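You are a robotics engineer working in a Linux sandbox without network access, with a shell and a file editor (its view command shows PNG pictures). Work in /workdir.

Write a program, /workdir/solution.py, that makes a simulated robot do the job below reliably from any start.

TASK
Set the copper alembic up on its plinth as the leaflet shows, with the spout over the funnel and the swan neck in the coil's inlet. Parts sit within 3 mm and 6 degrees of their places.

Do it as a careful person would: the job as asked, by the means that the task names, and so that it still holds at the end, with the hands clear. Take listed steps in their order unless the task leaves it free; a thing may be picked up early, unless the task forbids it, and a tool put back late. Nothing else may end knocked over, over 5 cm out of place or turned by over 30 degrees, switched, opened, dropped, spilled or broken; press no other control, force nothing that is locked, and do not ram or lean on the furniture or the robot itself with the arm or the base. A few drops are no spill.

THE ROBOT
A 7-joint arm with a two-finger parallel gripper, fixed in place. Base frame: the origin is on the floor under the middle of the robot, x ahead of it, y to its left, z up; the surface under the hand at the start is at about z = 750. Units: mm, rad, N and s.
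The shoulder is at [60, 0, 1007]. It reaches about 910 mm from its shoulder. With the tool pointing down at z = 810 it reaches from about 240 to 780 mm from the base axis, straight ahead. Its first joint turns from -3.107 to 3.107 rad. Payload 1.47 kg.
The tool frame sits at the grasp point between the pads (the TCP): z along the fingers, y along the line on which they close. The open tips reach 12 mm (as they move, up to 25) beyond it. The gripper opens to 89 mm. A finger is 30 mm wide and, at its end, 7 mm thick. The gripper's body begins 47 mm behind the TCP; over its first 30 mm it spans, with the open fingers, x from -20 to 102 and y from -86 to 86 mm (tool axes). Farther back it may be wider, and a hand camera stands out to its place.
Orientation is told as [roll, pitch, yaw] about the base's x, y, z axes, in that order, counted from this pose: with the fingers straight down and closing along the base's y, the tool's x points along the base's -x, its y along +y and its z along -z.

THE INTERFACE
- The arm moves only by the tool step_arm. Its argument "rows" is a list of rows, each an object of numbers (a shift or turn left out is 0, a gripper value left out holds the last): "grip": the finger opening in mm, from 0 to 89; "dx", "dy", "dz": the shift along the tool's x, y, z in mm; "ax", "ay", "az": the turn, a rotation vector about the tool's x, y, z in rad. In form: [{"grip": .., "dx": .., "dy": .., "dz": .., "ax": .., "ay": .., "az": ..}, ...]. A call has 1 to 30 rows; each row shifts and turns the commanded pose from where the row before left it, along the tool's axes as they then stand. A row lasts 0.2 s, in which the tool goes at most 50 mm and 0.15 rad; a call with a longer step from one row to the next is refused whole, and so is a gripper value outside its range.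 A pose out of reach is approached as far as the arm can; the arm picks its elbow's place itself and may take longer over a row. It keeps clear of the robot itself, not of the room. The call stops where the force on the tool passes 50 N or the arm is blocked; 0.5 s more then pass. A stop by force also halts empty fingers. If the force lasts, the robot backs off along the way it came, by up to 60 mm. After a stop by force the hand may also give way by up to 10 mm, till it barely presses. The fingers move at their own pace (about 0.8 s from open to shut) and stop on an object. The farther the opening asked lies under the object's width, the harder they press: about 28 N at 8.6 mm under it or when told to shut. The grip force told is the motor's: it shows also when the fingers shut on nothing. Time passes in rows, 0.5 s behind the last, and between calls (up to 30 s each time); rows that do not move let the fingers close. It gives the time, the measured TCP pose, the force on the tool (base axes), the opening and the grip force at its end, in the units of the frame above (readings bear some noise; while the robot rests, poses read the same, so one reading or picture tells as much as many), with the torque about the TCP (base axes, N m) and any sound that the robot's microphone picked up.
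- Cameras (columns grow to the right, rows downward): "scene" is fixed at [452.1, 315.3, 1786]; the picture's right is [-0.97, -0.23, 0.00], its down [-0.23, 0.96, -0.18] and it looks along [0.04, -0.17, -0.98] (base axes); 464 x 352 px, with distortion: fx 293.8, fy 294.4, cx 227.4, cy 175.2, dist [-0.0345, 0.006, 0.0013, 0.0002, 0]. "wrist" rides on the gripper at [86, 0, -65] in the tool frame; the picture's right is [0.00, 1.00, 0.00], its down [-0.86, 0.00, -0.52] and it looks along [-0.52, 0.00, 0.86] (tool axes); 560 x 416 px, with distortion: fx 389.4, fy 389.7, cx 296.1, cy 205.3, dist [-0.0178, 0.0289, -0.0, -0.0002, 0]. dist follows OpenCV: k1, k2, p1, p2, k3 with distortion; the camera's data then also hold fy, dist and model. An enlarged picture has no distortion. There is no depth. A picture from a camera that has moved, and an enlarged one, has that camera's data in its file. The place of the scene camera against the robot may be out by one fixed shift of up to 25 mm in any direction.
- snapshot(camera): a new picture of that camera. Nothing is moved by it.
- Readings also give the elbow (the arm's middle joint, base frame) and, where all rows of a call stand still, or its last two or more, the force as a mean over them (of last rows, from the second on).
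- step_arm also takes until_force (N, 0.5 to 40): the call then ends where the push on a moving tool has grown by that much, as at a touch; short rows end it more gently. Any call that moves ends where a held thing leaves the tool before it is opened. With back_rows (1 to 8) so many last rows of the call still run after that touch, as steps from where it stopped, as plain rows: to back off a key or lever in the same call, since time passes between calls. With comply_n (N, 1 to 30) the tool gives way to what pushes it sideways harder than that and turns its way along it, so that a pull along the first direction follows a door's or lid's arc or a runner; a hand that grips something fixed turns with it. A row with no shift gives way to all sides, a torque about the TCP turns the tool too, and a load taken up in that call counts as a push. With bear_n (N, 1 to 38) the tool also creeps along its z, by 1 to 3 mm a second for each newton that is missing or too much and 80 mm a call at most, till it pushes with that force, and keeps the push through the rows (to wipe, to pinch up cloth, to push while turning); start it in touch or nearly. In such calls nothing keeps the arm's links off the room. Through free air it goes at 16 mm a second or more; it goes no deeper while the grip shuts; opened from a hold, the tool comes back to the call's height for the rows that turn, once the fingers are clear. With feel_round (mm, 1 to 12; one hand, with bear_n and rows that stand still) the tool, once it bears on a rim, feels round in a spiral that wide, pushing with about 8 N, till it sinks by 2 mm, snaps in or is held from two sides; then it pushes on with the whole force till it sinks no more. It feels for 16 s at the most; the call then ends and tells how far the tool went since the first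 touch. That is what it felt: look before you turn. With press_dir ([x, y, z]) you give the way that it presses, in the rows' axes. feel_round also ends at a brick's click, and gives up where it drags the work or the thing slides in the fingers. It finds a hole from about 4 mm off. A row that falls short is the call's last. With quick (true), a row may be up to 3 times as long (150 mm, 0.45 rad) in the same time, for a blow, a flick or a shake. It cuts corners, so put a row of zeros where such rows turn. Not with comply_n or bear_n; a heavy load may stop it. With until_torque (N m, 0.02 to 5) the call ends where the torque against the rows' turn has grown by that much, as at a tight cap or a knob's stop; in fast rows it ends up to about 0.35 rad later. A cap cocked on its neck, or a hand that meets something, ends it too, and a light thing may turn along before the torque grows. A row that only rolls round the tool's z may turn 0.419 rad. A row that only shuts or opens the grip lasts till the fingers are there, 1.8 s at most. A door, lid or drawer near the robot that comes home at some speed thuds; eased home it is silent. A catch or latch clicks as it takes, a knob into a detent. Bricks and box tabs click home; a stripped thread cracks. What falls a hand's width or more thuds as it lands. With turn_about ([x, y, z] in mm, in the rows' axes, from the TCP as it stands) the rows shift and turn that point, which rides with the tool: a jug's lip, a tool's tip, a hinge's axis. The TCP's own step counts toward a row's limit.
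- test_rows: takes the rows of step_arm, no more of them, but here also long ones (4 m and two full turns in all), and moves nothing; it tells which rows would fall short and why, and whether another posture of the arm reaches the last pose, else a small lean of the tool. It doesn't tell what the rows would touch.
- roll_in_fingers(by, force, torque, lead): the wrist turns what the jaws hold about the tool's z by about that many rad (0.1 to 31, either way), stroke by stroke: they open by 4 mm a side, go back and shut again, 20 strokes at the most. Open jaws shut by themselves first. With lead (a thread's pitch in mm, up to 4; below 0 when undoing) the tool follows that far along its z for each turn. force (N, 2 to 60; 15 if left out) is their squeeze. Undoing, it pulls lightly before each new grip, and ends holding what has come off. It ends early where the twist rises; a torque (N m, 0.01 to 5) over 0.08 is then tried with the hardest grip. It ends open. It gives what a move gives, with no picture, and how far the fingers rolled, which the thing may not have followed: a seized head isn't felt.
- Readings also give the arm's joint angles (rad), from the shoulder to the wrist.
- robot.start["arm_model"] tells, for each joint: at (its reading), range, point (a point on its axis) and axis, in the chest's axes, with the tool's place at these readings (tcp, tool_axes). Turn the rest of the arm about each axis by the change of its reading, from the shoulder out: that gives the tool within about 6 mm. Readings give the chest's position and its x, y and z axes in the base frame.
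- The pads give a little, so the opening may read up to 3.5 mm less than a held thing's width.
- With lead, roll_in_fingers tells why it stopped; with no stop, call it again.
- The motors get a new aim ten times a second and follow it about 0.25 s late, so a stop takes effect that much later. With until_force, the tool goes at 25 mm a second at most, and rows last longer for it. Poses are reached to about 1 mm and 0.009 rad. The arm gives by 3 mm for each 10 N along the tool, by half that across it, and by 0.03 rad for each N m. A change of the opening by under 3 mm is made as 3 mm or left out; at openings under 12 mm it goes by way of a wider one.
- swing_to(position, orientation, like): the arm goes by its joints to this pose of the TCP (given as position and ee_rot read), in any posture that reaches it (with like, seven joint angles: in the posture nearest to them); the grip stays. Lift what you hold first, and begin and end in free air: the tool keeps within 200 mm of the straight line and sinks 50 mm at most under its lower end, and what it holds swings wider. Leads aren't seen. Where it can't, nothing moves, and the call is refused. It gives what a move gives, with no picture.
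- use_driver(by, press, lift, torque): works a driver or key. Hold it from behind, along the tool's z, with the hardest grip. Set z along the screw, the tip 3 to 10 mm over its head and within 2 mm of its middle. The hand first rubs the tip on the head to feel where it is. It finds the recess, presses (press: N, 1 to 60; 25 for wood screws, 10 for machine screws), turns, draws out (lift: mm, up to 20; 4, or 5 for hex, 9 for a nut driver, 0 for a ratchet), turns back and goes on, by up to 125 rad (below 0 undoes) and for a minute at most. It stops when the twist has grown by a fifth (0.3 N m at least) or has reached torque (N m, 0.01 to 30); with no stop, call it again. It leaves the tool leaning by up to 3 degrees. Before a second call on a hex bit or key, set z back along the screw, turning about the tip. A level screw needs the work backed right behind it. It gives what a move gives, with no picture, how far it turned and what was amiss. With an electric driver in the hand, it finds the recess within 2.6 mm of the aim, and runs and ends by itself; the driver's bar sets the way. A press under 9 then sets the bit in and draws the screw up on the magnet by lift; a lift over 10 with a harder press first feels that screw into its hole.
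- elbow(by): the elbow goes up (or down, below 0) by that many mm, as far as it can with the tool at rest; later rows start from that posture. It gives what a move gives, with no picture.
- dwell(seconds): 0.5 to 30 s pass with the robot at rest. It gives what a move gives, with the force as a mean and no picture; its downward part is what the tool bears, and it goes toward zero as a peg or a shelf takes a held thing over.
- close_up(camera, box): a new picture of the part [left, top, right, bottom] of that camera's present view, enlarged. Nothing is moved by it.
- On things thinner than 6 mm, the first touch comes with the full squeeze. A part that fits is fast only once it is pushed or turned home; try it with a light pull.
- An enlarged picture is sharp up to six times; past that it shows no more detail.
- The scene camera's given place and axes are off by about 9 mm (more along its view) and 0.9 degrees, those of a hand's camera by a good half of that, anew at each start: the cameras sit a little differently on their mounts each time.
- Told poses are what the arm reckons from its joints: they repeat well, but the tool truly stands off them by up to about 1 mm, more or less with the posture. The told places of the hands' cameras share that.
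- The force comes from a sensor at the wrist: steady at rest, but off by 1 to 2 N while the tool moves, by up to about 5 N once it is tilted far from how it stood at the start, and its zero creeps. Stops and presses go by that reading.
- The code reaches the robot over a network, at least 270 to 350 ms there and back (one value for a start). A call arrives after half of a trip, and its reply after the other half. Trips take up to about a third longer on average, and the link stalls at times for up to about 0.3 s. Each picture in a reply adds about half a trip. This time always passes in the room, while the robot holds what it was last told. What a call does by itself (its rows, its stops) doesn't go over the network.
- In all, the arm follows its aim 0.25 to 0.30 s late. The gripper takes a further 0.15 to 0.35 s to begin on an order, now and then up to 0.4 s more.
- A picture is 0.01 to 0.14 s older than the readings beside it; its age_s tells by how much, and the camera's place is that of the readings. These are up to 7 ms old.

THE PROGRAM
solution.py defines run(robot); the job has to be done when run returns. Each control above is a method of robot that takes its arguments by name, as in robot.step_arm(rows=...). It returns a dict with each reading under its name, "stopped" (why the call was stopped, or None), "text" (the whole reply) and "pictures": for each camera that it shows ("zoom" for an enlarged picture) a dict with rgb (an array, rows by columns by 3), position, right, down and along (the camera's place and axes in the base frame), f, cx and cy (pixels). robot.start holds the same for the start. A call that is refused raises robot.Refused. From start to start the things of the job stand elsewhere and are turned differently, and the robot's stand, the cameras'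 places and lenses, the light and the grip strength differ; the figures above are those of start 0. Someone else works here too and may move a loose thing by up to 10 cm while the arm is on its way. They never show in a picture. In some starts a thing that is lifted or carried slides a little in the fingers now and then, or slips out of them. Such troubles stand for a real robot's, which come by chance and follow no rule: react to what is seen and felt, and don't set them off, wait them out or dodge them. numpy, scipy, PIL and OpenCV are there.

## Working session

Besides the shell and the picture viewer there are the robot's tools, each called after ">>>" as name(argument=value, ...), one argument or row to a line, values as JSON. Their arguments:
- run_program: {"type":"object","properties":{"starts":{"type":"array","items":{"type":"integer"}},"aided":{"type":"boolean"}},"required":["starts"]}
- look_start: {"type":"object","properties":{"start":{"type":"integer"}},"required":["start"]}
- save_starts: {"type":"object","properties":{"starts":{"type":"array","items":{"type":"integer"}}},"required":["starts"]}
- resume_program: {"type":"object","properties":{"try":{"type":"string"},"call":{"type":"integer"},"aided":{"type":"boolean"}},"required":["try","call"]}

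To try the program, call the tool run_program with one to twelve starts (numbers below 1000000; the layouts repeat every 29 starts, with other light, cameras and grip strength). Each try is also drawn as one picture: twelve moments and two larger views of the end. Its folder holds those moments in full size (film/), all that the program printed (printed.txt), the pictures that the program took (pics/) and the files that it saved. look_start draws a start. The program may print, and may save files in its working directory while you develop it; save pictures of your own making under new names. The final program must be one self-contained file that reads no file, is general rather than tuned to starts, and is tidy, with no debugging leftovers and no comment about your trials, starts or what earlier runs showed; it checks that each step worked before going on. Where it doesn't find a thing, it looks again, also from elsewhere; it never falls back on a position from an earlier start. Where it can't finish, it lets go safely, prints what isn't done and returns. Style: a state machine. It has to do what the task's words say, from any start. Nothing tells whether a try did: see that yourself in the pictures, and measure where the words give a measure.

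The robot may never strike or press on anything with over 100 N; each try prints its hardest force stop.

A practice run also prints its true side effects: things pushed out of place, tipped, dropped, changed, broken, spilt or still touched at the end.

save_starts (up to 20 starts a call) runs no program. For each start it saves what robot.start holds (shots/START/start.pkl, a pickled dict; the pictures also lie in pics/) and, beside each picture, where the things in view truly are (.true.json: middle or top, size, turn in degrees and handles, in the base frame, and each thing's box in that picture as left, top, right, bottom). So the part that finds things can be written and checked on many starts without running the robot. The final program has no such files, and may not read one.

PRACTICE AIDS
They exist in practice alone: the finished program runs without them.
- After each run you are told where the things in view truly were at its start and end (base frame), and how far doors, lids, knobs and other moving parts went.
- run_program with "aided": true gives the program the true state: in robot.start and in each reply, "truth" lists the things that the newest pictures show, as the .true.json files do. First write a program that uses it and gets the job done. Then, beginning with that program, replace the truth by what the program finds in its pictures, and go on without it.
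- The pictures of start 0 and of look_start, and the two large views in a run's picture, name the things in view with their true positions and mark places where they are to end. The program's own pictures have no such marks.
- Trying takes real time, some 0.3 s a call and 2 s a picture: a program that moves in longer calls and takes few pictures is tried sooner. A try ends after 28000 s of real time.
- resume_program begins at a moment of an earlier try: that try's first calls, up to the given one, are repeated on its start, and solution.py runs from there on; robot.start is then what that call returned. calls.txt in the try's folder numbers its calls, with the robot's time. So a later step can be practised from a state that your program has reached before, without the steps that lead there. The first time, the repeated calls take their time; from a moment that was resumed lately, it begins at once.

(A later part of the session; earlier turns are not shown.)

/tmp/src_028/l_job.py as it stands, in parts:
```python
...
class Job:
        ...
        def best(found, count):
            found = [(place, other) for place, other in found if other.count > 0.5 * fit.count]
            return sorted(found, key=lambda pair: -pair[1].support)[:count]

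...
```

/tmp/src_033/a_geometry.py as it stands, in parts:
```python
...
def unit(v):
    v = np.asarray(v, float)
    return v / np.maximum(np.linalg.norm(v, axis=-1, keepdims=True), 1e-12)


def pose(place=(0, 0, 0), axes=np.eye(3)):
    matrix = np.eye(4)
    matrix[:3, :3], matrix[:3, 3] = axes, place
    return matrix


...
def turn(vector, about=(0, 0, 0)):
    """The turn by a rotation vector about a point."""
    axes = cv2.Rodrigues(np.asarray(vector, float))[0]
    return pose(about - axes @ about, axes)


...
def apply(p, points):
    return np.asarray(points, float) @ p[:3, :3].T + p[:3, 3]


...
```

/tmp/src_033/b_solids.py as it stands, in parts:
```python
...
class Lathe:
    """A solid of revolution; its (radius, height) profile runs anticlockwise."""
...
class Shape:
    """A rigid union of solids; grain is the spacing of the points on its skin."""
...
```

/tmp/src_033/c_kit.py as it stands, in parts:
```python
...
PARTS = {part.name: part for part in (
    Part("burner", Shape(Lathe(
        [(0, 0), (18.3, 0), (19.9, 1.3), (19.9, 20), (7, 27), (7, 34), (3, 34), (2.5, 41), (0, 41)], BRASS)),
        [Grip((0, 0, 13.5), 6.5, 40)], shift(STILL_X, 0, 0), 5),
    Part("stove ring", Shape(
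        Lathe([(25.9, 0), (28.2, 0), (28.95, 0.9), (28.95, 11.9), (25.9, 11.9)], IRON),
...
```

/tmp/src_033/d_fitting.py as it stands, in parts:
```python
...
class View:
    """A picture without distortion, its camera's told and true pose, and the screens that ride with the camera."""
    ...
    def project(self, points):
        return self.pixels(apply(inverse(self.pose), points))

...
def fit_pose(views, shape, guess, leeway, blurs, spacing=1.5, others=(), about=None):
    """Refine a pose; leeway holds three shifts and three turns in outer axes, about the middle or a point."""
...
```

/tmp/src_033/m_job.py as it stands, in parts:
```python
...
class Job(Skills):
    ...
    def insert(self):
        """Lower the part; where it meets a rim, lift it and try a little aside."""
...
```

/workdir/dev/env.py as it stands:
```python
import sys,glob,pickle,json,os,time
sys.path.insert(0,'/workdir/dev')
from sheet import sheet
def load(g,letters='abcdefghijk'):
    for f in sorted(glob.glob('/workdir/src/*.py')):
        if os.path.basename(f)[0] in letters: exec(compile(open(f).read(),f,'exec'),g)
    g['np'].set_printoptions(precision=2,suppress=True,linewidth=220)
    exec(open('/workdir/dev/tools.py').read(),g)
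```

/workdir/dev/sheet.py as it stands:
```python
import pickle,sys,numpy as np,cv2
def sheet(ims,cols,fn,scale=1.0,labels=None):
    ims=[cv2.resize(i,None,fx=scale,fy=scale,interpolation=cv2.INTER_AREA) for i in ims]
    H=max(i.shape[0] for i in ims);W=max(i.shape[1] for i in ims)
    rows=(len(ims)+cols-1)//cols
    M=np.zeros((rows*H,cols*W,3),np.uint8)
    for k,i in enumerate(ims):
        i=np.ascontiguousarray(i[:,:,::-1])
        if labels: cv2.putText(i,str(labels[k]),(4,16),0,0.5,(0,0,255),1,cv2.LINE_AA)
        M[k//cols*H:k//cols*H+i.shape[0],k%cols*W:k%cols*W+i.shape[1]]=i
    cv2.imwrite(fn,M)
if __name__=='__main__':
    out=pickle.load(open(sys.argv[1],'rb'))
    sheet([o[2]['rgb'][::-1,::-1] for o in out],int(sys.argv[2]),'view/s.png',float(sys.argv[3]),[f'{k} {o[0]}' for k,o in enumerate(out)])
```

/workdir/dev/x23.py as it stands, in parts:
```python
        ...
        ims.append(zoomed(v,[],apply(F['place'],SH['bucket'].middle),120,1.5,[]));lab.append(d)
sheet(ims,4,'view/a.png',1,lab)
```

>>> run_program(
  starts=[1083,1084,1085,1086,1087,1088,1089,1090,1091,1092,1093,1094],
)

```text
start 1083: the program ran to its end; ended at 928 s after 503 calls; force stops 0; side effects: none; picture: runs/034_start1083/film.png
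truly, at the start (base frame, mm): spirit burner middle [374.0, 377.0, 776.0], turned 86.0 degrees; stove ring middle [691.0, 390.0, 785.0], turned -70.0 degrees; copper boiler middle [590.0, 502.0, 785.0], turned -161.0 degrees; copper column middle [549.0, 351.0, 783.0], turned 68.0 degrees; petal sieve middle [363.0, -23.0, 781.0], turned -102.0 degrees; onion helmet middle [669.0, 300.0, 789.0], turned -90.0 degrees; cooler pedestal middle [628.0, -205.0, 802.0], turned 7.0 degrees; receiver phial middle [438.0, 325.0, 785.0], turned 168.0 degrees; phial funnel middle [415.0, 175.0, 776.0], turned -110.0 degrees; cooling bucket middle [515.0, -258.0, 790.0], turned -77.0 degrees; cooling coil middle [483.0, 179.0, 796.0], turned 66.0 degrees; swan neck pipe middle [678.0, -148.0, 801.0], turned -90.0 degrees; dial thermometer middle [550.0, -168.0, 765.0], turned 37.0 degrees
truly, at the end (base frame, mm): stove ring middle [603.0, 190.0, 799.0], turned 91.0 degrees; copper boiler middle [603.0, 190.0, 853.0], turned 113.0 degrees; copper column middle [604.0, 190.0, 903.0], turned 54.0 degrees; onion helmet middle [603.0, 190.0, 949.0], turned -29.0 degrees; cooler pedestal middle [603.0, 50.0, 816.0], turned 22.0 degrees; receiver phial middle [604.0, -8.0, 799.0], turned 56.0 degrees; phial funnel middle [604.0, -8.0, 830.0], turned 157.0 degrees; cooling bucket middle [604.0, 33.0, 885.0], turned -90.0 degrees; cooling coil middle [604.0, 51.0, 899.0], turned -89.0 degrees; swan neck pipe middle [603.0, 122.0, 965.0], turned -90.0 degrees; dial thermometer middle [604.0, 190.0, 1012.0], turned -90.0 degrees; alembic kit board middle [556.0, 100.0, 783.0], turned -90.0 degrees; walnut plinth middle [604.0, 100.0, 769.0], turned -90.0 degrees; alembic leaflet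 middle [867.0, -27.0, 883.0], turned -94.0 degrees
grasp: things have changed round the boiler
carry: the arm stopped: stopped in row 19: the held thing left the tool; the commanded pose is now the measured one
The funnel is not where it was.
The alembic is set up.

start 1084: the program ran to its end; ended at 1024 s after 574 calls; force stops 0; side effects: none; picture: runs/034_start1084/film.png
truly, at the start (base frame, mm): spirit burner middle [362.0, 170.0, 779.0], turned -62.0 degrees; stove ring middle [379.0, 249.0, 785.0], turned 121.0 degrees; copper boiler middle [516.0, 362.0, 792.0], turned 45.0 degrees; copper column middle [464.0, 197.0, 783.0], turned -172.0 degrees; petal sieve middle [315.0, -14.0, 781.0], turned 156.0 degrees; onion helmet middle [557.0, 240.0, 789.0], turned -127.0 degrees; cooler pedestal middle [421.0, 42.0, 802.0], turned 3.0 degrees; phial funnel middle [327.0, -328.0, 767.0], turned 14.0 degrees; cooling bucket middle [435.0, -354.0, 790.0], turned 160.0 degrees; cooling coil middle [344.0, -249.0, 796.0], turned 141.0 degrees; swan neck pipe middle [629.0, -248.0, 801.0], turned -90.0 degrees; dial thermometer middle [462.0, -252.0, 765.0], turned -100.0 degrees; alembic kit board middle [506.0, 0.0, 783.0], turned -90.0 degrees; walnut plinth middle [553.0, 0.0, 769.0], turned -90.0 degrees; alembic leaflet middle [814.0, -131.0, 883.0], turned -83.0 degrees
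truly, at the end (base frame, mm): spirit burner middle [554.0, 90.0, 793.0], turned -82.0 degrees; stove ring middle [554.0, 91.0, 799.0], turned 90.0 degrees; copper boiler middle [553.0, 90.0, 853.0], turned 31.0 degrees; copper column middle [553.0, 91.0, 903.0], turned 173.0 degrees; onion helmet middle [554.0, 91.0, 949.0], turned -37.0 degrees; cooler pedestal middle [553.0, -49.0, 816.0], turned 11.0 degrees; receiver phial middle [554.0, -108.0, 799.0], turned 36.0 degrees; phial funnel middle [554.0, -107.0, 830.0], turned -1.0 degrees; cooling bucket middle [554.0, -67.0, 885.0], turned -90.0 degrees; cooling coil middle [554.0, -50.0, 899.0], turned -90.0 degrees; swan neck pipe middle [554.0, 22.0, 965.0], turned -90.0 degrees; dial thermometer middle [554.0, 90.0, 1012.0], turned -90.0 degrees; alembic kit board middle [506.0, 0.0, 783.0], turned -90.0 degrees; walnut plinth middle [554.0, 0.0, 769.0], turned -90.0 degrees; alembic leaflet middle [814.0, -131.0, 883.0], turned -83.0 degrees
grasp: the arm stopped: stopped in row 5: the held thing left the tool; the commanded pose is now the measured one
The burner is not where it was.
carry: the arm stopped: stopped in row 6: the held thing left the tool; the commanded pose is now the measured one
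The boiler is not where it was.
carry: the arm stopped: stopped in row 6: the held thing left the tool; the commanded pose is now the measured one
The pedestal is not where it was.
The alembic is set up.

start 1085: the program ran to its end; ended at 834 s after 455 calls; force stops 0; side effects: none; picture: runs/034_start1085/film.png
truly, at the start (base frame, mm): spirit burner middle [431.0, 50.0, 779.0], turned -94.0 degrees; stove ring middle [534.0, 392.0, 781.0], turned -89.0 degrees; copper boiler middle [563.0, 244.0, 792.0], turned 171.0 degrees; copper column middle [372.0, 283.0, 779.0], turned -96.0 degrees; petal sieve middle [760.0, 180.0, 777.0], turned 17.0 degrees; onion helmet middle [640.0, 368.0, 789.0], turned 81.0 degrees; cooler pedestal middle [578.0, -204.0, 802.0], turned -36.0 degrees; receiver phial middle [392.0, 119.0, 785.0], turned -46.0 degrees; phial funnel middle [367.0, -334.0, 760.0], turned -111.0 degrees; cooling bucket middle [476.0, -335.0, 790.0], turned -54.0 degrees; cooling coil middle [607.0, -322.0, 796.0], turned -88.0 degrees; swan neck pipe middle [679.0, -248.0, 801.0], turned -90.0 degrees; dial thermometer middle [505.0, -195.0, 765.0], turned -116.0 degrees; alembic kit board middle [556.0, 0.0, 783.0], turned -90.0 degrees; walnut plinth middle [603.0, 0.0, 769.0], turned -90.0 degrees
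truly, at the end (base frame, mm): spirit burner middle [603.0, 90.0, 793.0], turned -94.0 degrees; stove ring middle [604.0, 90.0, 799.0], turned -30.0 degrees; copper boiler middle [604.0, 90.0, 853.0], turned 155.0 degrees; copper column middle [604.0, 90.0, 903.0], turned -96.0 degrees; onion helmet middle [603.0, 90.0, 949.0], turned 95.0 degrees; cooler pedestal middle [603.0, -50.0, 816.0], turned -20.0 degrees; receiver phial middle [603.0, -108.0, 799.0], turned -136.0 degrees; phial funnel middle [604.0, -108.0, 830.0], turned 150.0 degrees; cooling bucket middle [604.0, -68.0, 885.0], turned -90.0 degrees; cooling coil middle [603.0, -50.0, 899.0], turned -89.0 degrees; swan neck pipe middle [603.0, 22.0, 965.0], turned -90.0 degrees; dial thermometer middle [603.0, 89.0, 1012.0], turned -90.0 degrees; alembic kit board middle [556.0, 0.0, 783.0], turned -90.0 degrees; walnut plinth middle [604.0, 0.0, 769.0], turned -90.0 degrees
The alembic is set up.

start 1086: the program ran to its end; ended at 1032 s after 545 calls; force stops 0; side effects: none; picture: runs/034_start1086/film.png
truly, at the start (base frame, mm): spirit burner middle [442.0, 289.0, 779.0], turned 17.0 degrees; stove ring middle [413.0, 418.0, 785.0], turned -93.0 degrees; copper boiler middle [512.0, 435.0, 789.0], turned -18.0 degrees; copper column middle [558.0, 253.0, 783.0], turned 135.0 degrees; petal sieve middle [322.0, -123.0, 782.0], turned -103.0 degrees; onion helmet middle [616.0, 374.0, 789.0], turned 7.0 degrees; cooler pedestal middle [447.0, -115.0, 802.0], turned -124.0 degrees; receiver phial middle [369.0, 72.0, 785.0], turned -46.0 degrees; phial funnel middle [458.0, 165.0, 776.0], turned 60.0 degrees; cooling bucket middle [360.0, -18.0, 790.0], turned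 -80.0 degrees; cooling coil middle [322.0, -195.0, 793.0], turned 71.0 degrees; swan neck pipe middle [629.0, -198.0, 801.0], turned -90.0 degrees; dial thermometer middle [571.0, -141.0, 765.0], turned -155.0 degrees; walnut plinth middle [553.0, 50.0, 769.0], turned -90.0 degrees; alembic kit board middle [506.0, 50.0, 783.0], turned -90.0 degrees; alembic leaflet middle [837.0, -51.0, 883.0], turned -86.0 degrees
truly, at the end (base frame, mm): stove ring middle [554.0, 141.0, 799.0], turned -30.0 degrees; copper boiler middle [554.0, 140.0, 853.0], turned 71.0 degrees; copper column middle [553.0, 141.0, 903.0], turned 120.0 degrees; onion helmet middle [554.0, 140.0, 949.0], turned 37.0 degrees; cooler pedestal middle [554.0, 0.0, 816.0], turned -109.0 degrees; receiver phial middle [554.0, -57.0, 799.0], turned -167.0 degrees; phial funnel middle [554.0, -58.0, 830.0], turned 22.0 degrees; cooling bucket middle [554.0, -16.0, 885.0], turned -90.0 degrees; cooling coil middle [554.0, 0.0, 899.0], turned -89.0 degrees; swan neck pipe middle [554.0, 72.0, 965.0], turned -89.0 degrees; dial thermometer middle [554.0, 140.0, 1012.0], turned -90.0 degrees; alembic kit board middle [506.0, 50.0, 783.0], turned -90.0 degrees; walnut plinth middle [554.0, 50.0, 769.0], turned -90.0 degrees; alembic leaflet middle [837.0, -51.0, 883.0], turned -86.0 degrees
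carry: the arm stopped: stopped in row 11: the held thing left the tool; the commanded pose is now the measured one
The thermometer is not where it was.
carry: the arm stopped: stopped in row 17: the held thing left the tool; the commanded pose is now the measured one
The funnel is not where it was.
grasp: the arm stopped: stopped in row 6: the held thing left the tool; the commanded pose is now the measured one
The bucket is not where it was.
The alembic is set up.

start 1087: the program ran to its end; ended at 1061 s after 549 calls; force stops 0; side effects: none; picture: runs/034_start1087/film.png
truly, at the start (base frame, mm): spirit burner middle [719.0, 176.0, 779.0], turned -168.0 degrees; stove ring middle [442.0, 401.0, 785.0], turned -133.0 degrees; copper boiler middle [556.0, 314.0, 792.0], turned 52.0 degrees; copper column middle [612.0, 438.0, 779.0], turned -117.0 degrees; petal sieve middle [412.0, 149.0, 786.0], turned 172.0 degrees; onion helmet middle [798.0, 313.0, 773.0], turned 111.0 degrees; cooler pedestal middle [430.0, 49.0, 802.0], turned 72.0 degrees; receiver phial middle [470.0, 179.0, 785.0], turned -149.0 degrees; phial funnel middle [635.0, -317.0, 776.0], turned -36.0 degrees; cooling bucket middle [550.0, -158.0, 790.0], turned 26.0 degrees; cooling coil middle [406.0, -210.0, 796.0], turned 113.0 degrees; swan neck pipe middle [679.0, -198.0, 801.0], turned -90.0 degrees; dial thermometer middle [544.0, -287.0, 765.0], turned -160.0 degrees
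truly, at the end (base frame, mm): stove ring middle [603.0, 140.0, 799.0], turned -89.0 degrees; copper boiler middle [603.0, 140.0, 853.0], turned 36.0 degrees; copper column middle [603.0, 140.0, 903.0], turned 140.0 degrees; onion helmet middle [603.0, 141.0, 949.0], turned 147.0 degrees; cooler pedestal middle [603.0, 0.0, 816.0], turned 57.0 degrees; receiver phial middle [603.0, -58.0, 799.0], turned 106.0 degrees; phial funnel middle [604.0, -58.0, 830.0], turned -82.0 degrees; cooling bucket middle [604.0, -17.0, 885.0], turned -90.0 degrees; cooling coil middle [603.0, 0.0, 899.0], turned -89.0 degrees; swan neck pipe middle [603.0, 73.0, 965.0], turned -90.0 degrees; dial thermometer middle [603.0, 141.0, 1012.0], turned -90.0 degrees; alembic kit board middle [556.0, 50.0, 783.0], turned -90.0 degrees; walnut plinth middle [604.0, 50.0, 769.0], turned -90.0 degrees; alembic leaflet middle [879.0, -93.0, 883.0], turned -88.0 degrees
grasp: things have changed round the sieve
carry: the arm stopped: stopped in row 13: the held thing left the tool; the commanded pose is now the measured one
The coil is not where it was.
The alembic is set up.

start 1088: the program ran to its end; ended at 785 s after 428 calls; force stops 0; side effects: none; picture: runs/034_start1088/film.png
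truly, at the start (base frame, mm): spirit burner middle [493.0, 375.0, 779.0], turned -126.0 degrees; stove ring middle [576.0, 374.0, 785.0], turned 46.0 degrees; copper boiler middle [688.0, 383.0, 792.0], turned 109.0 degrees; copper column middle [581.0, 15.0, 783.0], turned -138.0 degrees; petal sieve middle [562.0, 95.0, 786.0], turned -80.0 degrees; onion helmet middle [884.0, 162.0, 780.0], turned 177.0 degrees; cooler pedestal middle [716.0, -163.0, 802.0], turned -111.0 degrees; receiver phial middle [494.0, -123.0, 785.0], turned 172.0 degrees; phial funnel middle [639.0, -199.0, 776.0], turned 102.0 degrees; cooling bucket middle [670.0, -288.0, 790.0], turned 132.0 degrees; cooling coil middle [499.0, -20.0, 796.0], turned 9.0 degrees; swan neck pipe middle [779.0, -198.0, 801.0], turned -90.0 degrees; dial thermometer middle [505.0, -242.0, 765.0], turned 103.0 degrees; alembic kit board middle [656.0, 50.0, 783.0], turned -90.0 degrees; walnut plinth middle [703.0, 50.0, 769.0], turned -90.0 degrees
truly, at the end (base frame, mm): stove ring middle [703.0, 140.0, 799.0], turned 30.0 degrees; copper boiler middle [704.0, 140.0, 853.0], turned 93.0 degrees; copper column middle [704.0, 141.0, 903.0], turned 133.0 degrees; onion helmet middle [703.0, 140.0, 949.0], turned -130.0 degrees; cooler pedestal middle [703.0, 1.0, 816.0], turned -96.0 degrees; receiver phial middle [703.0, -58.0, 799.0], turned 113.0 degrees; phial funnel middle [703.0, -57.0, 830.0], turned 36.0 degrees; cooling bucket middle [704.0, -16.0, 885.0], turned -91.0 degrees; cooling coil middle [703.0, 0.0, 899.0], turned -88.0 degrees; swan neck pipe middle [703.0, 72.0, 965.0], turned -90.0 degrees; dial thermometer middle [704.0, 140.0, 1012.0], turned -90.0 degrees; alembic kit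 board middle [656.0, 50.0, 783.0], turned -90.0 degrees; walnut plinth middle [704.0, 50.0, 769.0], turned -90.0 degrees
The alembic is set up.

start 1089: the program ran to its end; ended at 885 s after 475 calls; force stops 0; side effects: none; picture: runs/034_start1089/film.png
truly, at the start (base frame, mm): spirit burner middle [537.0, 315.0, 779.0], turned -71.0 degrees; stove ring middle [514.0, 245.0, 785.0], turned -90.0 degrees; copper boiler middle [676.0, 304.0, 792.0], turned -4.0 degrees; copper column middle [439.0, 224.0, 783.0], turned 67.0 degrees; petal sieve middle [424.0, 107.0, 783.0], turned 14.0 degrees; onion helmet middle [507.0, 8.0, 789.0], turned 29.0 degrees; cooler pedestal middle [643.0, -358.0, 802.0], turned 79.0 degrees; receiver phial middle [563.0, 102.0, 785.0], turned 6.0 degrees; phial funnel middle [417.0, -329.0, 767.0], turned -65.0 degrees; cooling bucket middle [501.0, -415.0, 790.0], turned -125.0 degrees; cooling coil middle [676.0, -245.0, 796.0], turned 163.0 degrees; swan neck pipe middle [728.0, -298.0, 801.0], turned -90.0 degrees; dial thermometer middle [464.0, -132.0, 765.0], turned 179.0 degrees; alembic kit board middle [606.0, -50.0, 783.0], turned -90.0 degrees; walnut plinth middle [653.0, -50.0, 769.0], turned -90.0 degrees
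truly, at the end (base frame, mm): spirit burner middle [653.0, 40.0, 793.0], turned -36.0 degrees; stove ring middle [654.0, 40.0, 799.0], turned -90.0 degrees; copper boiler middle [654.0, 41.0, 853.0], turned -35.0 degrees; copper column middle [654.0, 41.0, 903.0], turned 37.0 degrees; onion helmet middle [654.0, 40.0, 949.0], turned 148.0 degrees; cooler pedestal middle [654.0, -100.0, 816.0], turned 139.0 degrees; receiver phial middle [654.0, -158.0, 799.0], turned 177.0 degrees; phial funnel middle [654.0, -158.0, 830.0], turned -141.0 degrees; cooling bucket middle [654.0, -117.0, 885.0], turned -90.0 degrees; cooling coil middle [654.0, -100.0, 899.0], turned -89.0 degrees; swan neck pipe middle [654.0, -28.0, 965.0], turned -90.0 degrees; dial thermometer middle [653.0, 40.0, 1012.0], turned -90.0 degrees; alembic kit board middle [606.0, -50.0, 783.0], turned -90.0 degrees; walnut plinth middle [654.0, -50.0, 769.0], turned -90.0 degrees; alembic leaflet middle [921.0, -175.0, 883.0], turned -89.0 degrees
carry: the arm stopped: stopped in row 8: the held thing left the tool; the commanded pose is now the measured one
The burner is not where it was.
The alembic is set up.

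start 1090: the program ran to its end; ended at 871 s after 486 calls; force stops 0; side effects: none; picture: runs/034_start1090/film.png
truly, at the start (base frame, mm): spirit burner middle [496.0, 431.0, 776.0], turned -76.0 degrees; stove ring middle [409.0, 345.0, 785.0], turned 111.0 degrees; copper boiler middle [711.0, 352.0, 792.0], turned -163.0 degrees; copper column middle [580.0, 381.0, 783.0], turned -41.0 degrees; petal sieve middle [406.0, 197.0, 786.0], turned 103.0 degrees; onion helmet middle [707.0, 178.0, 789.0], turned 49.0 degrees; cooler pedestal middle [619.0, -181.0, 802.0], turned -64.0 degrees; receiver phial middle [483.0, -25.0, 785.0], turned 79.0 degrees; phial funnel middle [462.0, 146.0, 776.0], turned -93.0 degrees; cooling bucket middle [438.0, -238.0, 790.0], turned 20.0 degrees; cooling coil middle [534.0, -347.0, 787.0], turned 104.0 degrees; swan neck pipe middle [678.0, -198.0, 801.0], turned -90.0 degrees; dial thermometer middle [438.0, -157.0, 765.0], turned -79.0 degrees
truly, at the end (base frame, mm): spirit burner middle [604.0, 140.0, 793.0], turned 43.0 degrees; stove ring middle [604.0, 140.0, 799.0], turned 90.0 degrees; copper boiler middle [604.0, 140.0, 853.0], turned -73.0 degrees; copper column middle [604.0, 140.0, 903.0], turned -72.0 degrees; onion helmet middle [604.0, 140.0, 949.0], turned 49.0 degrees; cooler pedestal middle [604.0, 0.0, 816.0], turned -48.0 degrees; receiver phial middle [604.0, -57.0, 799.0], turned -40.0 degrees; phial funnel middle [604.0, -58.0, 830.0], turned 178.0 degrees; cooling bucket middle [604.0, -17.0, 885.0], turned -90.0 degrees; cooling coil middle [604.0, -1.0, 899.0], turned -89.0 degrees; swan neck pipe middle [604.0, 73.0, 965.0], turned -90.0 degrees; dial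 thermometer middle [604.0, 141.0, 1012.0], turned -90.0 degrees; alembic kit board middle [556.0, 50.0, 783.0], turned -90.0 degrees; walnut plinth middle [604.0, 50.0, 769.0], turned -90.0 degrees
grasp: things have changed round the column
The alembic is set up.

start 1091: the program ran to its end; ended at 923 s after 512 calls; force stops 0; side effects: none; picture: runs/034_start1091/film.png
truly, at the start (base frame, mm): spirit burner middle [746.0, 300.0, 770.0], turned -142.0 degrees; stove ring middle [447.0, 345.0, 785.0], turned -59.0 degrees; copper boiler middle [584.0, 338.0, 792.0], turned -124.0 degrees; copper column middle [758.0, 157.0, 774.0], turned 15.0 degrees; petal sieve middle [430.0, -6.0, 786.0], turned -146.0 degrees; onion helmet middle [509.0, 196.0, 789.0], turned -144.0 degrees; cooler pedestal middle [502.0, -268.0, 802.0], turned -47.0 degrees; receiver phial middle [367.0, 149.0, 776.0], turned 48.0 degrees; phial funnel middle [375.0, 219.0, 760.0], turned 52.0 degrees; cooling bucket middle [473.0, -376.0, 790.0], turned -69.0 degrees; cooling coil middle [617.0, -278.0, 796.0], turned -135.0 degrees; swan neck pipe middle [679.0, -248.0, 801.0], turned -90.0 degrees; dial thermometer middle [597.0, -359.0, 765.0], turned 144.0 degrees; alembic kit board middle [556.0, 0.0, 783.0], turned -90.0 degrees; walnut plinth middle [603.0, 0.0, 769.0], turned -90.0 degrees
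truly, at the end (base frame, mm): spirit burner middle [603.0, 90.0, 793.0], turned 5.0 degrees; stove ring middle [604.0, 91.0, 799.0], turned -89.0 degrees; copper boiler middle [603.0, 91.0, 853.0], turned -152.0 degrees; copper column middle [604.0, 91.0, 903.0], turned 15.0 degrees; onion helmet middle [604.0, 90.0, 949.0], turned -39.0 degrees; cooler pedestal middle [604.0, -49.0, 816.0], turned -17.0 degrees; receiver phial middle [604.0, -107.0, 799.0], turned -42.0 degrees; phial funnel middle [604.0, -108.0, 830.0], turned 15.0 degrees; cooling bucket middle [604.0, -66.0, 885.0], turned -89.0 degrees; cooling coil middle [604.0, -49.0, 899.0], turned -90.0 degrees; swan neck pipe middle [604.0, 23.0, 965.0], turned -90.0 degrees; dial thermometer middle [603.0, 91.0, 1012.0], turned -90.0 degrees; alembic kit board middle [556.0, 0.0, 783.0], turned -90.0 degrees; walnut plinth middle [604.0, 0.0, 769.0], turned -90.0 degrees
grasp: things have changed round the burner
carry: the arm stopped: stopped in row 7: the held thing left the tool; the commanded pose is now the measured one
The boiler is not where it was.
The alembic is set up.

start 1092: the program ran to its end; ended at 923 s after 515 calls; force stops 0; side effects: none; picture: runs/034_start1092/film.png
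truly, at the start (base frame, mm): spirit burner middle [575.0, 416.0, 779.0], turned 126.0 degrees; stove ring middle [487.0, 405.0, 785.0], turned -118.0 degrees; copper boiler middle [698.0, 401.0, 792.0], turned -101.0 degrees; copper column middle [370.0, 367.0, 779.0], turned -102.0 degrees; petal sieve middle [522.0, 301.0, 786.0], turned 99.0 degrees; onion helmet middle [710.0, 252.0, 789.0], turned -155.0 degrees; cooler pedestal middle [588.0, -169.0, 802.0], turned -66.0 degrees; receiver phial middle [369.0, -49.0, 776.0], turned 75.0 degrees; phial funnel middle [613.0, -257.0, 776.0], turned 112.0 degrees; cooling bucket middle [472.0, -269.0, 790.0], turned -28.0 degrees; cooling coil middle [395.0, 114.0, 796.0], turned 40.0 degrees; swan neck pipe middle [679.0, -148.0, 801.0], turned -90.0 degrees; dial thermometer middle [381.0, -226.0, 772.0], turned 39.0 degrees; alembic kit board middle [556.0, 100.0, 783.0], turned -90.0 degrees; walnut plinth middle [603.0, 100.0, 769.0], turned -90.0 degrees
truly, at the end (base frame, mm): stove ring middle [604.0, 190.0, 799.0], turned -151.0 degrees; copper boiler middle [604.0, 190.0, 853.0], turned -118.0 degrees; copper column middle [603.0, 189.0, 903.0], turned -141.0 degrees; onion helmet middle [603.0, 190.0, 949.0], turned -155.0 degrees; cooler pedestal middle [604.0, 49.0, 816.0], turned -51.0 degrees; receiver phial middle [604.0, -8.0, 799.0], turned 0.0 degrees; phial funnel middle [604.0, -8.0, 830.0], turned 84.0 degrees; cooling bucket middle [603.0, 33.0, 885.0], turned -90.0 degrees; cooling coil middle [604.0, 50.0, 899.0], turned -89.0 degrees; swan neck pipe middle [603.0, 122.0, 965.0], turned -90.0 degrees; dial thermometer middle [603.0, 190.0, 1012.0], turned -92.0 degrees; alembic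 kit board middle [556.0, 100.0, 783.0], turned -90.0 degrees; walnut plinth middle [603.0, 100.0, 769.0], turned -90.0 degrees
carry: the arm stopped: stopped in row 6: the held thing left the tool; the commanded pose is now the measured one
The burner is not where it was.
grasp: the boiler is not in the fingers
The alembic is set up.

start 1093: the program ran to its end; ended at 947 s after 509 calls; force stops 0; side effects: none; picture: runs/034_start1093/film.png
truly, at the start (base frame, mm): spirit burner middle [455.0, -14.0, 779.0], turned -92.0 degrees; stove ring middle [413.0, 395.0, 785.0], turned -90.0 degrees; copper boiler middle [522.0, 414.0, 792.0], turned 160.0 degrees; copper column middle [317.0, 414.0, 778.0], turned -167.0 degrees; petal sieve middle [447.0, 223.0, 786.0], turned -161.0 degrees; onion helmet middle [662.0, 240.0, 789.0], turned -23.0 degrees; cooler pedestal middle [540.0, -111.0, 802.0], turned -91.0 degrees; receiver phial middle [476.0, -179.0, 785.0], turned 75.0 degrees; phial funnel middle [441.0, -122.0, 776.0], turned 84.0 degrees; cooling bucket middle [537.0, -278.0, 790.0], turned -141.0 degrees; cooling coil middle [434.0, 56.0, 796.0], turned 12.0 degrees; swan neck pipe middle [629.0, -148.0, 801.0], turned -90.0 degrees; dial thermometer middle [349.0, -10.0, 765.0], turned 176.0 degrees; alembic kit board middle [506.0, 100.0, 783.0], turned -90.0 degrees; walnut plinth middle [553.0, 100.0, 769.0], turned -90.0 degrees
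truly, at the end (base frame, mm): stove ring middle [554.0, 191.0, 799.0], turned -90.0 degrees; copper boiler middle [554.0, 191.0, 853.0], turned 130.0 degrees; copper column middle [553.0, 191.0, 903.0], turned 179.0 degrees; onion helmet middle [553.0, 191.0, 949.0], turned -21.0 degrees; cooler pedestal middle [553.0, 50.0, 816.0], turned -76.0 degrees; receiver phial middle [553.0, -7.0, 799.0], turned 16.0 degrees; phial funnel middle [554.0, -8.0, 830.0], turned 40.0 degrees; cooling bucket middle [553.0, 33.0, 885.0], turned -90.0 degrees; cooling coil middle [553.0, 50.0, 899.0], turned -91.0 degrees; swan neck pipe middle [553.0, 123.0, 965.0], turned -90.0 degrees; dial thermometer middle [553.0, 190.0, 1012.0], turned -90.0 degrees; alembic kit board middle [506.0, 100.0, 783.0], turned -90.0 degrees; walnut plinth middle [554.0, 100.0, 769.0], turned -90.0 degrees; alembic leaflet middle [815.0, -68.0, 883.0], turned -96.0 degrees
The alembic is set up.

start 1094: the program ran to its end; ended at 796 s after 434 calls; force stops 0; side effects: none; picture: runs/034_start1094/film.png
truly, at the start (base frame, mm): spirit burner middle [635.0, 432.0, 776.0], turned -82.0 degrees; stove ring middle [560.0, 447.0, 781.0], turned -26.0 degrees; copper boiler middle [583.0, 323.0, 792.0], turned 5.0 degrees; copper column middle [822.0, 168.0, 774.0], turned -61.0 degrees; petal sieve middle [474.0, 114.0, 786.0], turned 19.0 degrees; onion helmet middle [759.0, 283.0, 789.0], turned -147.0 degrees; cooler pedestal middle [480.0, -291.0, 802.0], turned 111.0 degrees; receiver phial middle [570.0, 230.0, 785.0], turned 35.0 degrees; phial funnel middle [567.0, -317.0, 776.0], turned 179.0 degrees; cooling bucket middle [527.0, -45.0, 790.0],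 turned 140.0 degrees; cooling coil middle [647.0, -209.0, 796.0], turned 160.0 degrees; swan neck pipe middle [729.0, -198.0, 801.0], turned -90.0 degrees; dial thermometer middle [643.0, -300.0, 765.0], turned -46.0 degrees; alembic kit board middle [606.0, 50.0, 783.0], turned -90.0 degrees; walnut plinth middle [653.0, 50.0, 769.0], turned -90.0 degrees
truly, at the end (base frame, mm): stove ring middle [654.0, 140.0, 799.0], turned -30.0 degrees; copper boiler middle [653.0, 140.0, 853.0], turned -10.0 degrees; copper column middle [653.0, 141.0, 903.0], turned -15.0 degrees; onion helmet middle [654.0, 141.0, 949.0], turned -72.0 degrees; cooler pedestal middle [653.0, 1.0, 816.0], turned 141.0 degrees; receiver phial middle [654.0, -58.0, 799.0], turned -69.0 degrees; phial funnel middle [654.0, -57.0, 830.0], turned 128.0 degrees; cooling bucket middle [654.0, -16.0, 885.0], turned -90.0 degrees; cooling coil middle [654.0, 1.0, 899.0], turned -91.0 degrees; swan neck pipe middle [654.0, 73.0, 965.0], turned -90.0 degrees; dial thermometer middle [654.0, 141.0, 1012.0], turned -90.0 degrees; alembic kit board middle [606.0, 50.0, 783.0], turned -90.0 degrees; walnut plinth middle [654.0, 50.0, 769.0], turned -90.0 degrees
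The alembic is set up.
```

```bash
cd /workdir && cp solution.py /tmp/solution_034.py && ls runs/034_start1083/pics | head -8; ls runs/034_start1083/pics | wc -l; ls runs/034_start1083/film; cat runs/034_start1083/pics/$(ls runs/034_start1083/pics | grep json | sed -n 20p); cat runs/034_start1083/printed.txt
```

```text
000_scene.json
000_scene.png
000_wrist.json
000_wrist.png
004_wrist.json
004_wrist.png
006_wrist.json
006_wrist.png
316
00_0s.png
01_23s.png
02_95s.png
03_118s.png
04_176s.png
05_225s.png
06_314s.png
07_390s.png
08_542s.png
09_671s.png
10_872s.png
11_928s.png
{"position": [438.4, 433.0, 893.0], "right": [0.4686, -0.867, 0.1696], "down": [-0.7784, -0.3145, 0.5432], "along": [-0.4176, -0.3865, -0.8223], "f": 389.4, "cx": 296.1, "cy": 205.3, "fy": 389.7, "dist": [-0.0178, 0.0289, -0.0, -0.0002, 0], "model": "radial", "age_s": 0.05}grasp: things have changed round the boiler
carry: the arm stopped: stopped in row 19: the held thing left the tool; the commanded pose is now the measured one
The funnel is not where it was.
The alembic is set up.
```

```bash
cd /workdir && cat > dev/t_hidden.py <<'EOF'
"""python dev/t_hidden.py RUN start:Px,Py,yaw ... : crops of the sieve in the column and of the burner at the end"""
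import sys; sys.path.insert(0,'/workdir/dev')
from env import *; load(globals(),'abcdefghijk')
import json,glob
from PIL import Image
def view(f):
    d=json.load(open(f));d['rgb']=np.array(Image.open(f[:-4]+'png').convert('RGB'));return View(d)
def crop(v,p,mm,label):
    c=v.project(p);s=v.f/np.linalg.norm(p-v.pose[:3,3])*mm;k=110/s
    im=cv2.warpAffine(v.rgb,np.float32([[k,0,110-k*c[0]],[0,k,110-k*c[1]]]),(220,220),flags=cv2.INTER_CUBIC)
    cv2.putText(im,label,(3,14),0,.45,(255,255,0),1);return im
tiles=[]
for a in sys.argv[2:]:
    s,r=a.split(':');x,y,yaw=map(float,r.split(','));P=pose((x,y,773))@turn(np.radians(yaw)*Z)
    fs=sorted(glob.glob(f'runs/{sys.argv[1]}_start{s}/pics/*_wrist.json'),key=lambda f:int(f.split('/')[-1].split('_')[0]))
    sv,col=PARTS['sieve'],PARTS['column'];both=Shape(*[Lathe(q.shape.solids[0].profile,0,q.seat) for q in (sv,col)])
    knob=apply(P@sv.seat,(0,0,42));best=[]
    for f in fs:
        d=json.load(open(f));pos=np.array(d['position'])
        if np.linalg.norm(pos-knob)>230 or unit(knob-pos)@d['along']<.85: continue
        v=view(f);pl,fit=fit_pose([v],both,P,(5,5,5,.01,.01,.001),(5,3,1.5,.8),2.0)
        _,f2=fit_pose([v],sv.shape,pl@sv.seat,(1,1,1,.01,.01,.001),(1,.6),others=[(col.shape,pl@col.seat)])
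        best.append((f2.support*fit.support,f,v))
    _,f,v=max(best,key=lambda b:b[0]);t=[crop(v,knob,42,f"{s} #{f.split('/')[-1][:3]}")]
    b=apply(P@PARTS['burner'].seat,(0,0,24))
    v=view(fs[-2]);t.append(crop(v,b,42,f"{s} end"))
    tiles.append(np.vstack(t))
rows=[np.hstack(tiles[i:i+6]+[0*tiles[0]]*(6-len(tiles[i:i+6]))) for i in range(0,len(tiles),6)]
Image.fromarray(np.vstack(rows)).save('view/a.png')
EOF
time python dev/t_hidden.py 034 1083:604,100,-90 1084:554,0,-90 1085:604,0,-90 1086:554,50,-90 1087:604,50,-90 1088:704,50,-90 1089:654,-50,-90 1090:604,50,-90 1091:604,0,-90 1092:603,100,-90 1093:554,100,-90 1094:654,50,-90
```

```text
real	0m14.433s
user	0m14.058s
sys	0m0.277s
```

View /workdir/view/a.png

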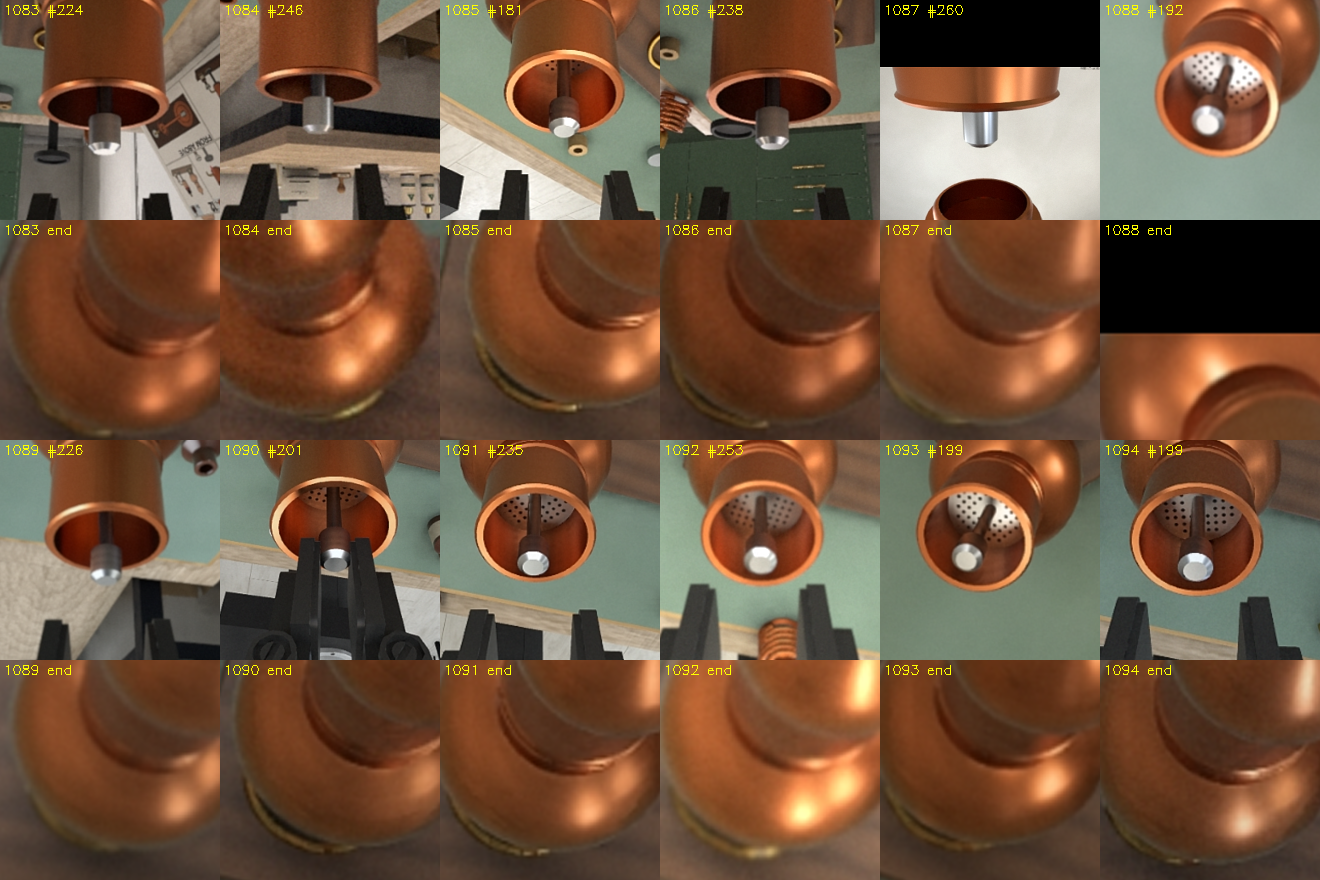

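```bash
cd /workdir && cmp solution.py /tmp/solution_034.py && echo same && wc solution.py && cat dev/t_hidden.py && ls && ls -d */ | head -30
```

```text
same
  2367  13969 117241 solution.py
"""python dev/t_hidden.py RUN start:Px,Py,yaw ... : crops of the sieve in the column and of the burner at the end"""
import sys; sys.path.insert(0,'/workdir/dev')
from env import *; load(globals(),'abcdefghijk')
import json,glob
from PIL import Image
def view(f):
    d=json.load(open(f));d['rgb']=np.array(Image.open(f[:-4]+'png').convert('RGB'));return View(d)
def crop(v,p,mm,label):
    c=v.project(p);s=v.f/np.linalg.norm(p-v.pose[:3,3])*mm;k=110/s
    im=cv2.warpAffine(v.rgb,np.float32([[k,0,110-k*c[0]],[0,k,110-k*c[1]]]),(220,220),flags=cv2.INTER_CUBIC)
    cv2.putText(im,label,(3,14),0,.45,(255,255,0),1);return im
tiles=[]
for a in sys.argv[2:]:
    s,r=a.split(':');x,y,yaw=map(float,r.split(','));P=pose((x,y,773))@turn(np.radians(yaw)*Z)
    fs=sorted(glob.glob(f'runs/{sys.argv[1]}_start{s}/pics/*_wrist.json'),key=lambda f:int(f.split('/')[-1].split('_')[0]))
    sv,col=PARTS['sieve'],PARTS['column'];both=Shape(*[Lathe(q.shape.solids[0].profile,0,q.seat) for q in (sv,col)])
    knob=apply(P@sv.seat,(0,0,42));best=[]
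    for f in fs:
        d=json.load(open(f));pos=np.array(d['position'])
        if np.linalg.norm(pos-knob)>230 or unit(knob-pos)@d['along']<.85: continue
        v=view(f);pl,fit=fit_pose([v],both,P,(5,5,5,.01,.01,.001),(5,3,1.5,.8),2.0)
        _,f2=fit_pose([v],sv.shape,pl@sv.seat,(1,1,1,.01,.01,.001),(1,.6),others=[(col.shape,pl@col.seat)])
        best.append((f2.support*fit.support,f,v))
    _,f,v=max(best,key=lambda b:b[0]);t=[crop(v,knob,42,f"{s} #{f.split('/')[-1][:3]}")]
    b=apply(P@PARTS['burner'].seat,(0,0,24))
    v=view(fs[-2]);t.append(crop(v,b,42,f"{s} end"))
    tiles.append(np.vstack(t))
rows=[np.hstack(tiles[i:i+6]+[0*tiles[0]]*(6-len(tiles[i:i+6]))) for i in range(0,len(tiles),6)]
Image.fromarray(np.vstack(rows)).save('view/a.png')
dev
log.txt
pics
runs
shots
solution.py
src
start0
view
dev/
pics/
runs/
shots/
src/
start0/
view/
```

```bash
cd /workdir && cat runs/034_start1083/printed.txt | head -60; grep -n "burner" solution.py; grep -n "PARTS = \|PARTS\[" solution.py | head -20
```

```text
grasp: things have changed round the boiler
carry: the arm stopped: stopped in row 19: the held thing left the tool; the commanded pose is now the measured one
The funnel is not where it was.
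The alembic is set up.
419:    Part("burner", Shape(Lathe(
418:PARTS = {part.name: part for part in (
1485:    part, ways = PARTS[name], []
1692:                *((PARTS[name].shape, place) for name, place in self.places.items() if PARTS[name] is not without)]
1703:                            if self.near_seat(PARTS[name], place)})
1916:            survey.explain(PARTS[name].shape, scene.places[name])
2179:                self.note(self.perched(PARTS[name]))
2182:                self.note(self.sightings(views, [PARTS[name]], strictness))
```

```bash
cd /workdir && sed -n 415,440p solution.py; cat > dev/t_burner.py <<'EOF'
"""python dev/t_burner.py RUN start:Px,Py,yaw ... : the burner inside the stove ring, last picture before the boiler covers it"""
import sys; sys.path.insert(0,'/workdir/dev')
from env import *; load(globals(),'abcdefghijk')
import json,glob
from PIL import Image
def view(f):
    d=json.load(open(f));d['rgb']=np.array(Image.open(f[:-4]+'png').convert('RGB'));return View(d)
def crop(v,p,mm,label):
    c=v.project(p);s=v.f/np.linalg.norm(p-v.pose[:3,3])*mm;k=120/s
    im=cv2.warpAffine(v.rgb,np.float32([[k,0,120-k*c[0]],[0,k,120-k*c[1]]]),(240,240),flags=cv2.INTER_CUBIC)
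    cv2.putText(im,label,(3,14),0,.45,(255,255,0),1);return im
rows=[]
for a in sys.argv[2:]:
    s,r=a.split(':');x,y,yaw=map(float,r.split(','));P=pose((x,y,773))@turn(np.radians(yaw)*Z)
    fs=sorted(glob.glob(f'runs/{sys.argv[1]}_start{s}/pics/*_wrist.json'),key=lambda f:int(f.split('/')[-1].split('_')[0]))
    b=apply(P@PARTS['burner'].seat,(0,0,24));t=[]
    for f in fs:
        d=json.load(open(f));pos=np.array(d['position'])
        if np.linalg.norm(pos-b)>260 or unit(b-pos)@d['along']<.88: continue
        t.append(crop(view(f),b,55,f"{s} #{f.split('/')[-1][:3]}"))
        if len(t)==8: break
    rows.append(np.hstack(t+[0*t[0]]*(8-len(t))))
Image.fromarray(np.vstack(rows)).save('view/a.png')
EOF
python dev/t_burner.py 034 1083:604,100,-90 1086:554,50,-90 1087:604,50,-90 1088:704,50,-90 1092:603,100,-90 1093:554,100,-90 1094:654,50,-90
```

```text
        return sorted(colours | {PAPER} if AMBER in colours else colours)


PARTS = {part.name: part for part in (
    Part("burner", Shape(Lathe(
        [(0, 0), (18.3, 0), (19.9, 1.3), (19.9, 20), (7, 27), (7, 34), (3, 34), (2.5, 41), (0, 41)], BRASS)),
        [Grip((0, 0, 13.5), 6.5, 40)], shift(STILL_X, 0, 0), 5),
    Part("stove ring", Shape(
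        Lathe([(25.9, 0), (28.2, 0), (28.95, 0.9), (28.95, 11.9), (25.9, 11.9)], IRON),
        Lathe(hoop(25.9, 28.95, 40.25, 51.7), IRON),
        *(Box((26.25, -4, 12), (28.75, 4, 40), IRON, turned) for turned in spins(6))),
        [Grip((0, 0, 46), 6, 58)], shift(STILL_X, 0, 0), 6, covers=35, folds=6),
    Part("boiler", Shape(Lathe(
        [(0, 0), (23.8, 0), (25.4, 1.3), (25.4, 4.9), (32.7, 4.9), (39.8, 12.7), (42.5, 24), (41.1, 36.4),
         (33.1, 46.8), (23.95, 53.1), (23.95, 65), (24.95, 66), (23.95, 67), (21.3, 67), (21.3, 52), (0, 52)],
        COPPER)),
        [Grip((0, 0, 61), 6, 49), Grip((0, 0, 2.6), 2.3, 51, spare=True)], shift(STILL_X, 0, 47), 5, ("stove ring",)),
    Part("column", Shape(Lathe(
        [(18.3, 0), (20.2, 0), (20.2, 7.7), (24.97, 7.7), (24.97, 10.5), (23.97, 11.6), (23.97, 46),
         (24.97, 46.9), (23.97, 47.9), (21.3, 47.9), (21.3, 10), (18.3, 10)], COPPER)),
        [Grip((0, 0, 37), 11, 49)], shift(STILL_X, 0, 106), 8, ("boiler",)),
    Part("sieve", Shape(Lathe(
        [(0, 0), (19.6, 0), (20.65, 1.2), (20.65, 2.95), (2.95, 2.95), (2.95, 42), (6, 42), (6, 53), (4, 55),
         (0, 55)], STEEL)),
        [Grip((0, 0, 47.5), 5.5, 12), Grip((0, 0, 27), 12, 5.9, spare=True)], shift(STILL_X, 0, 116), 38, ("column",),
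        faint=True),
```

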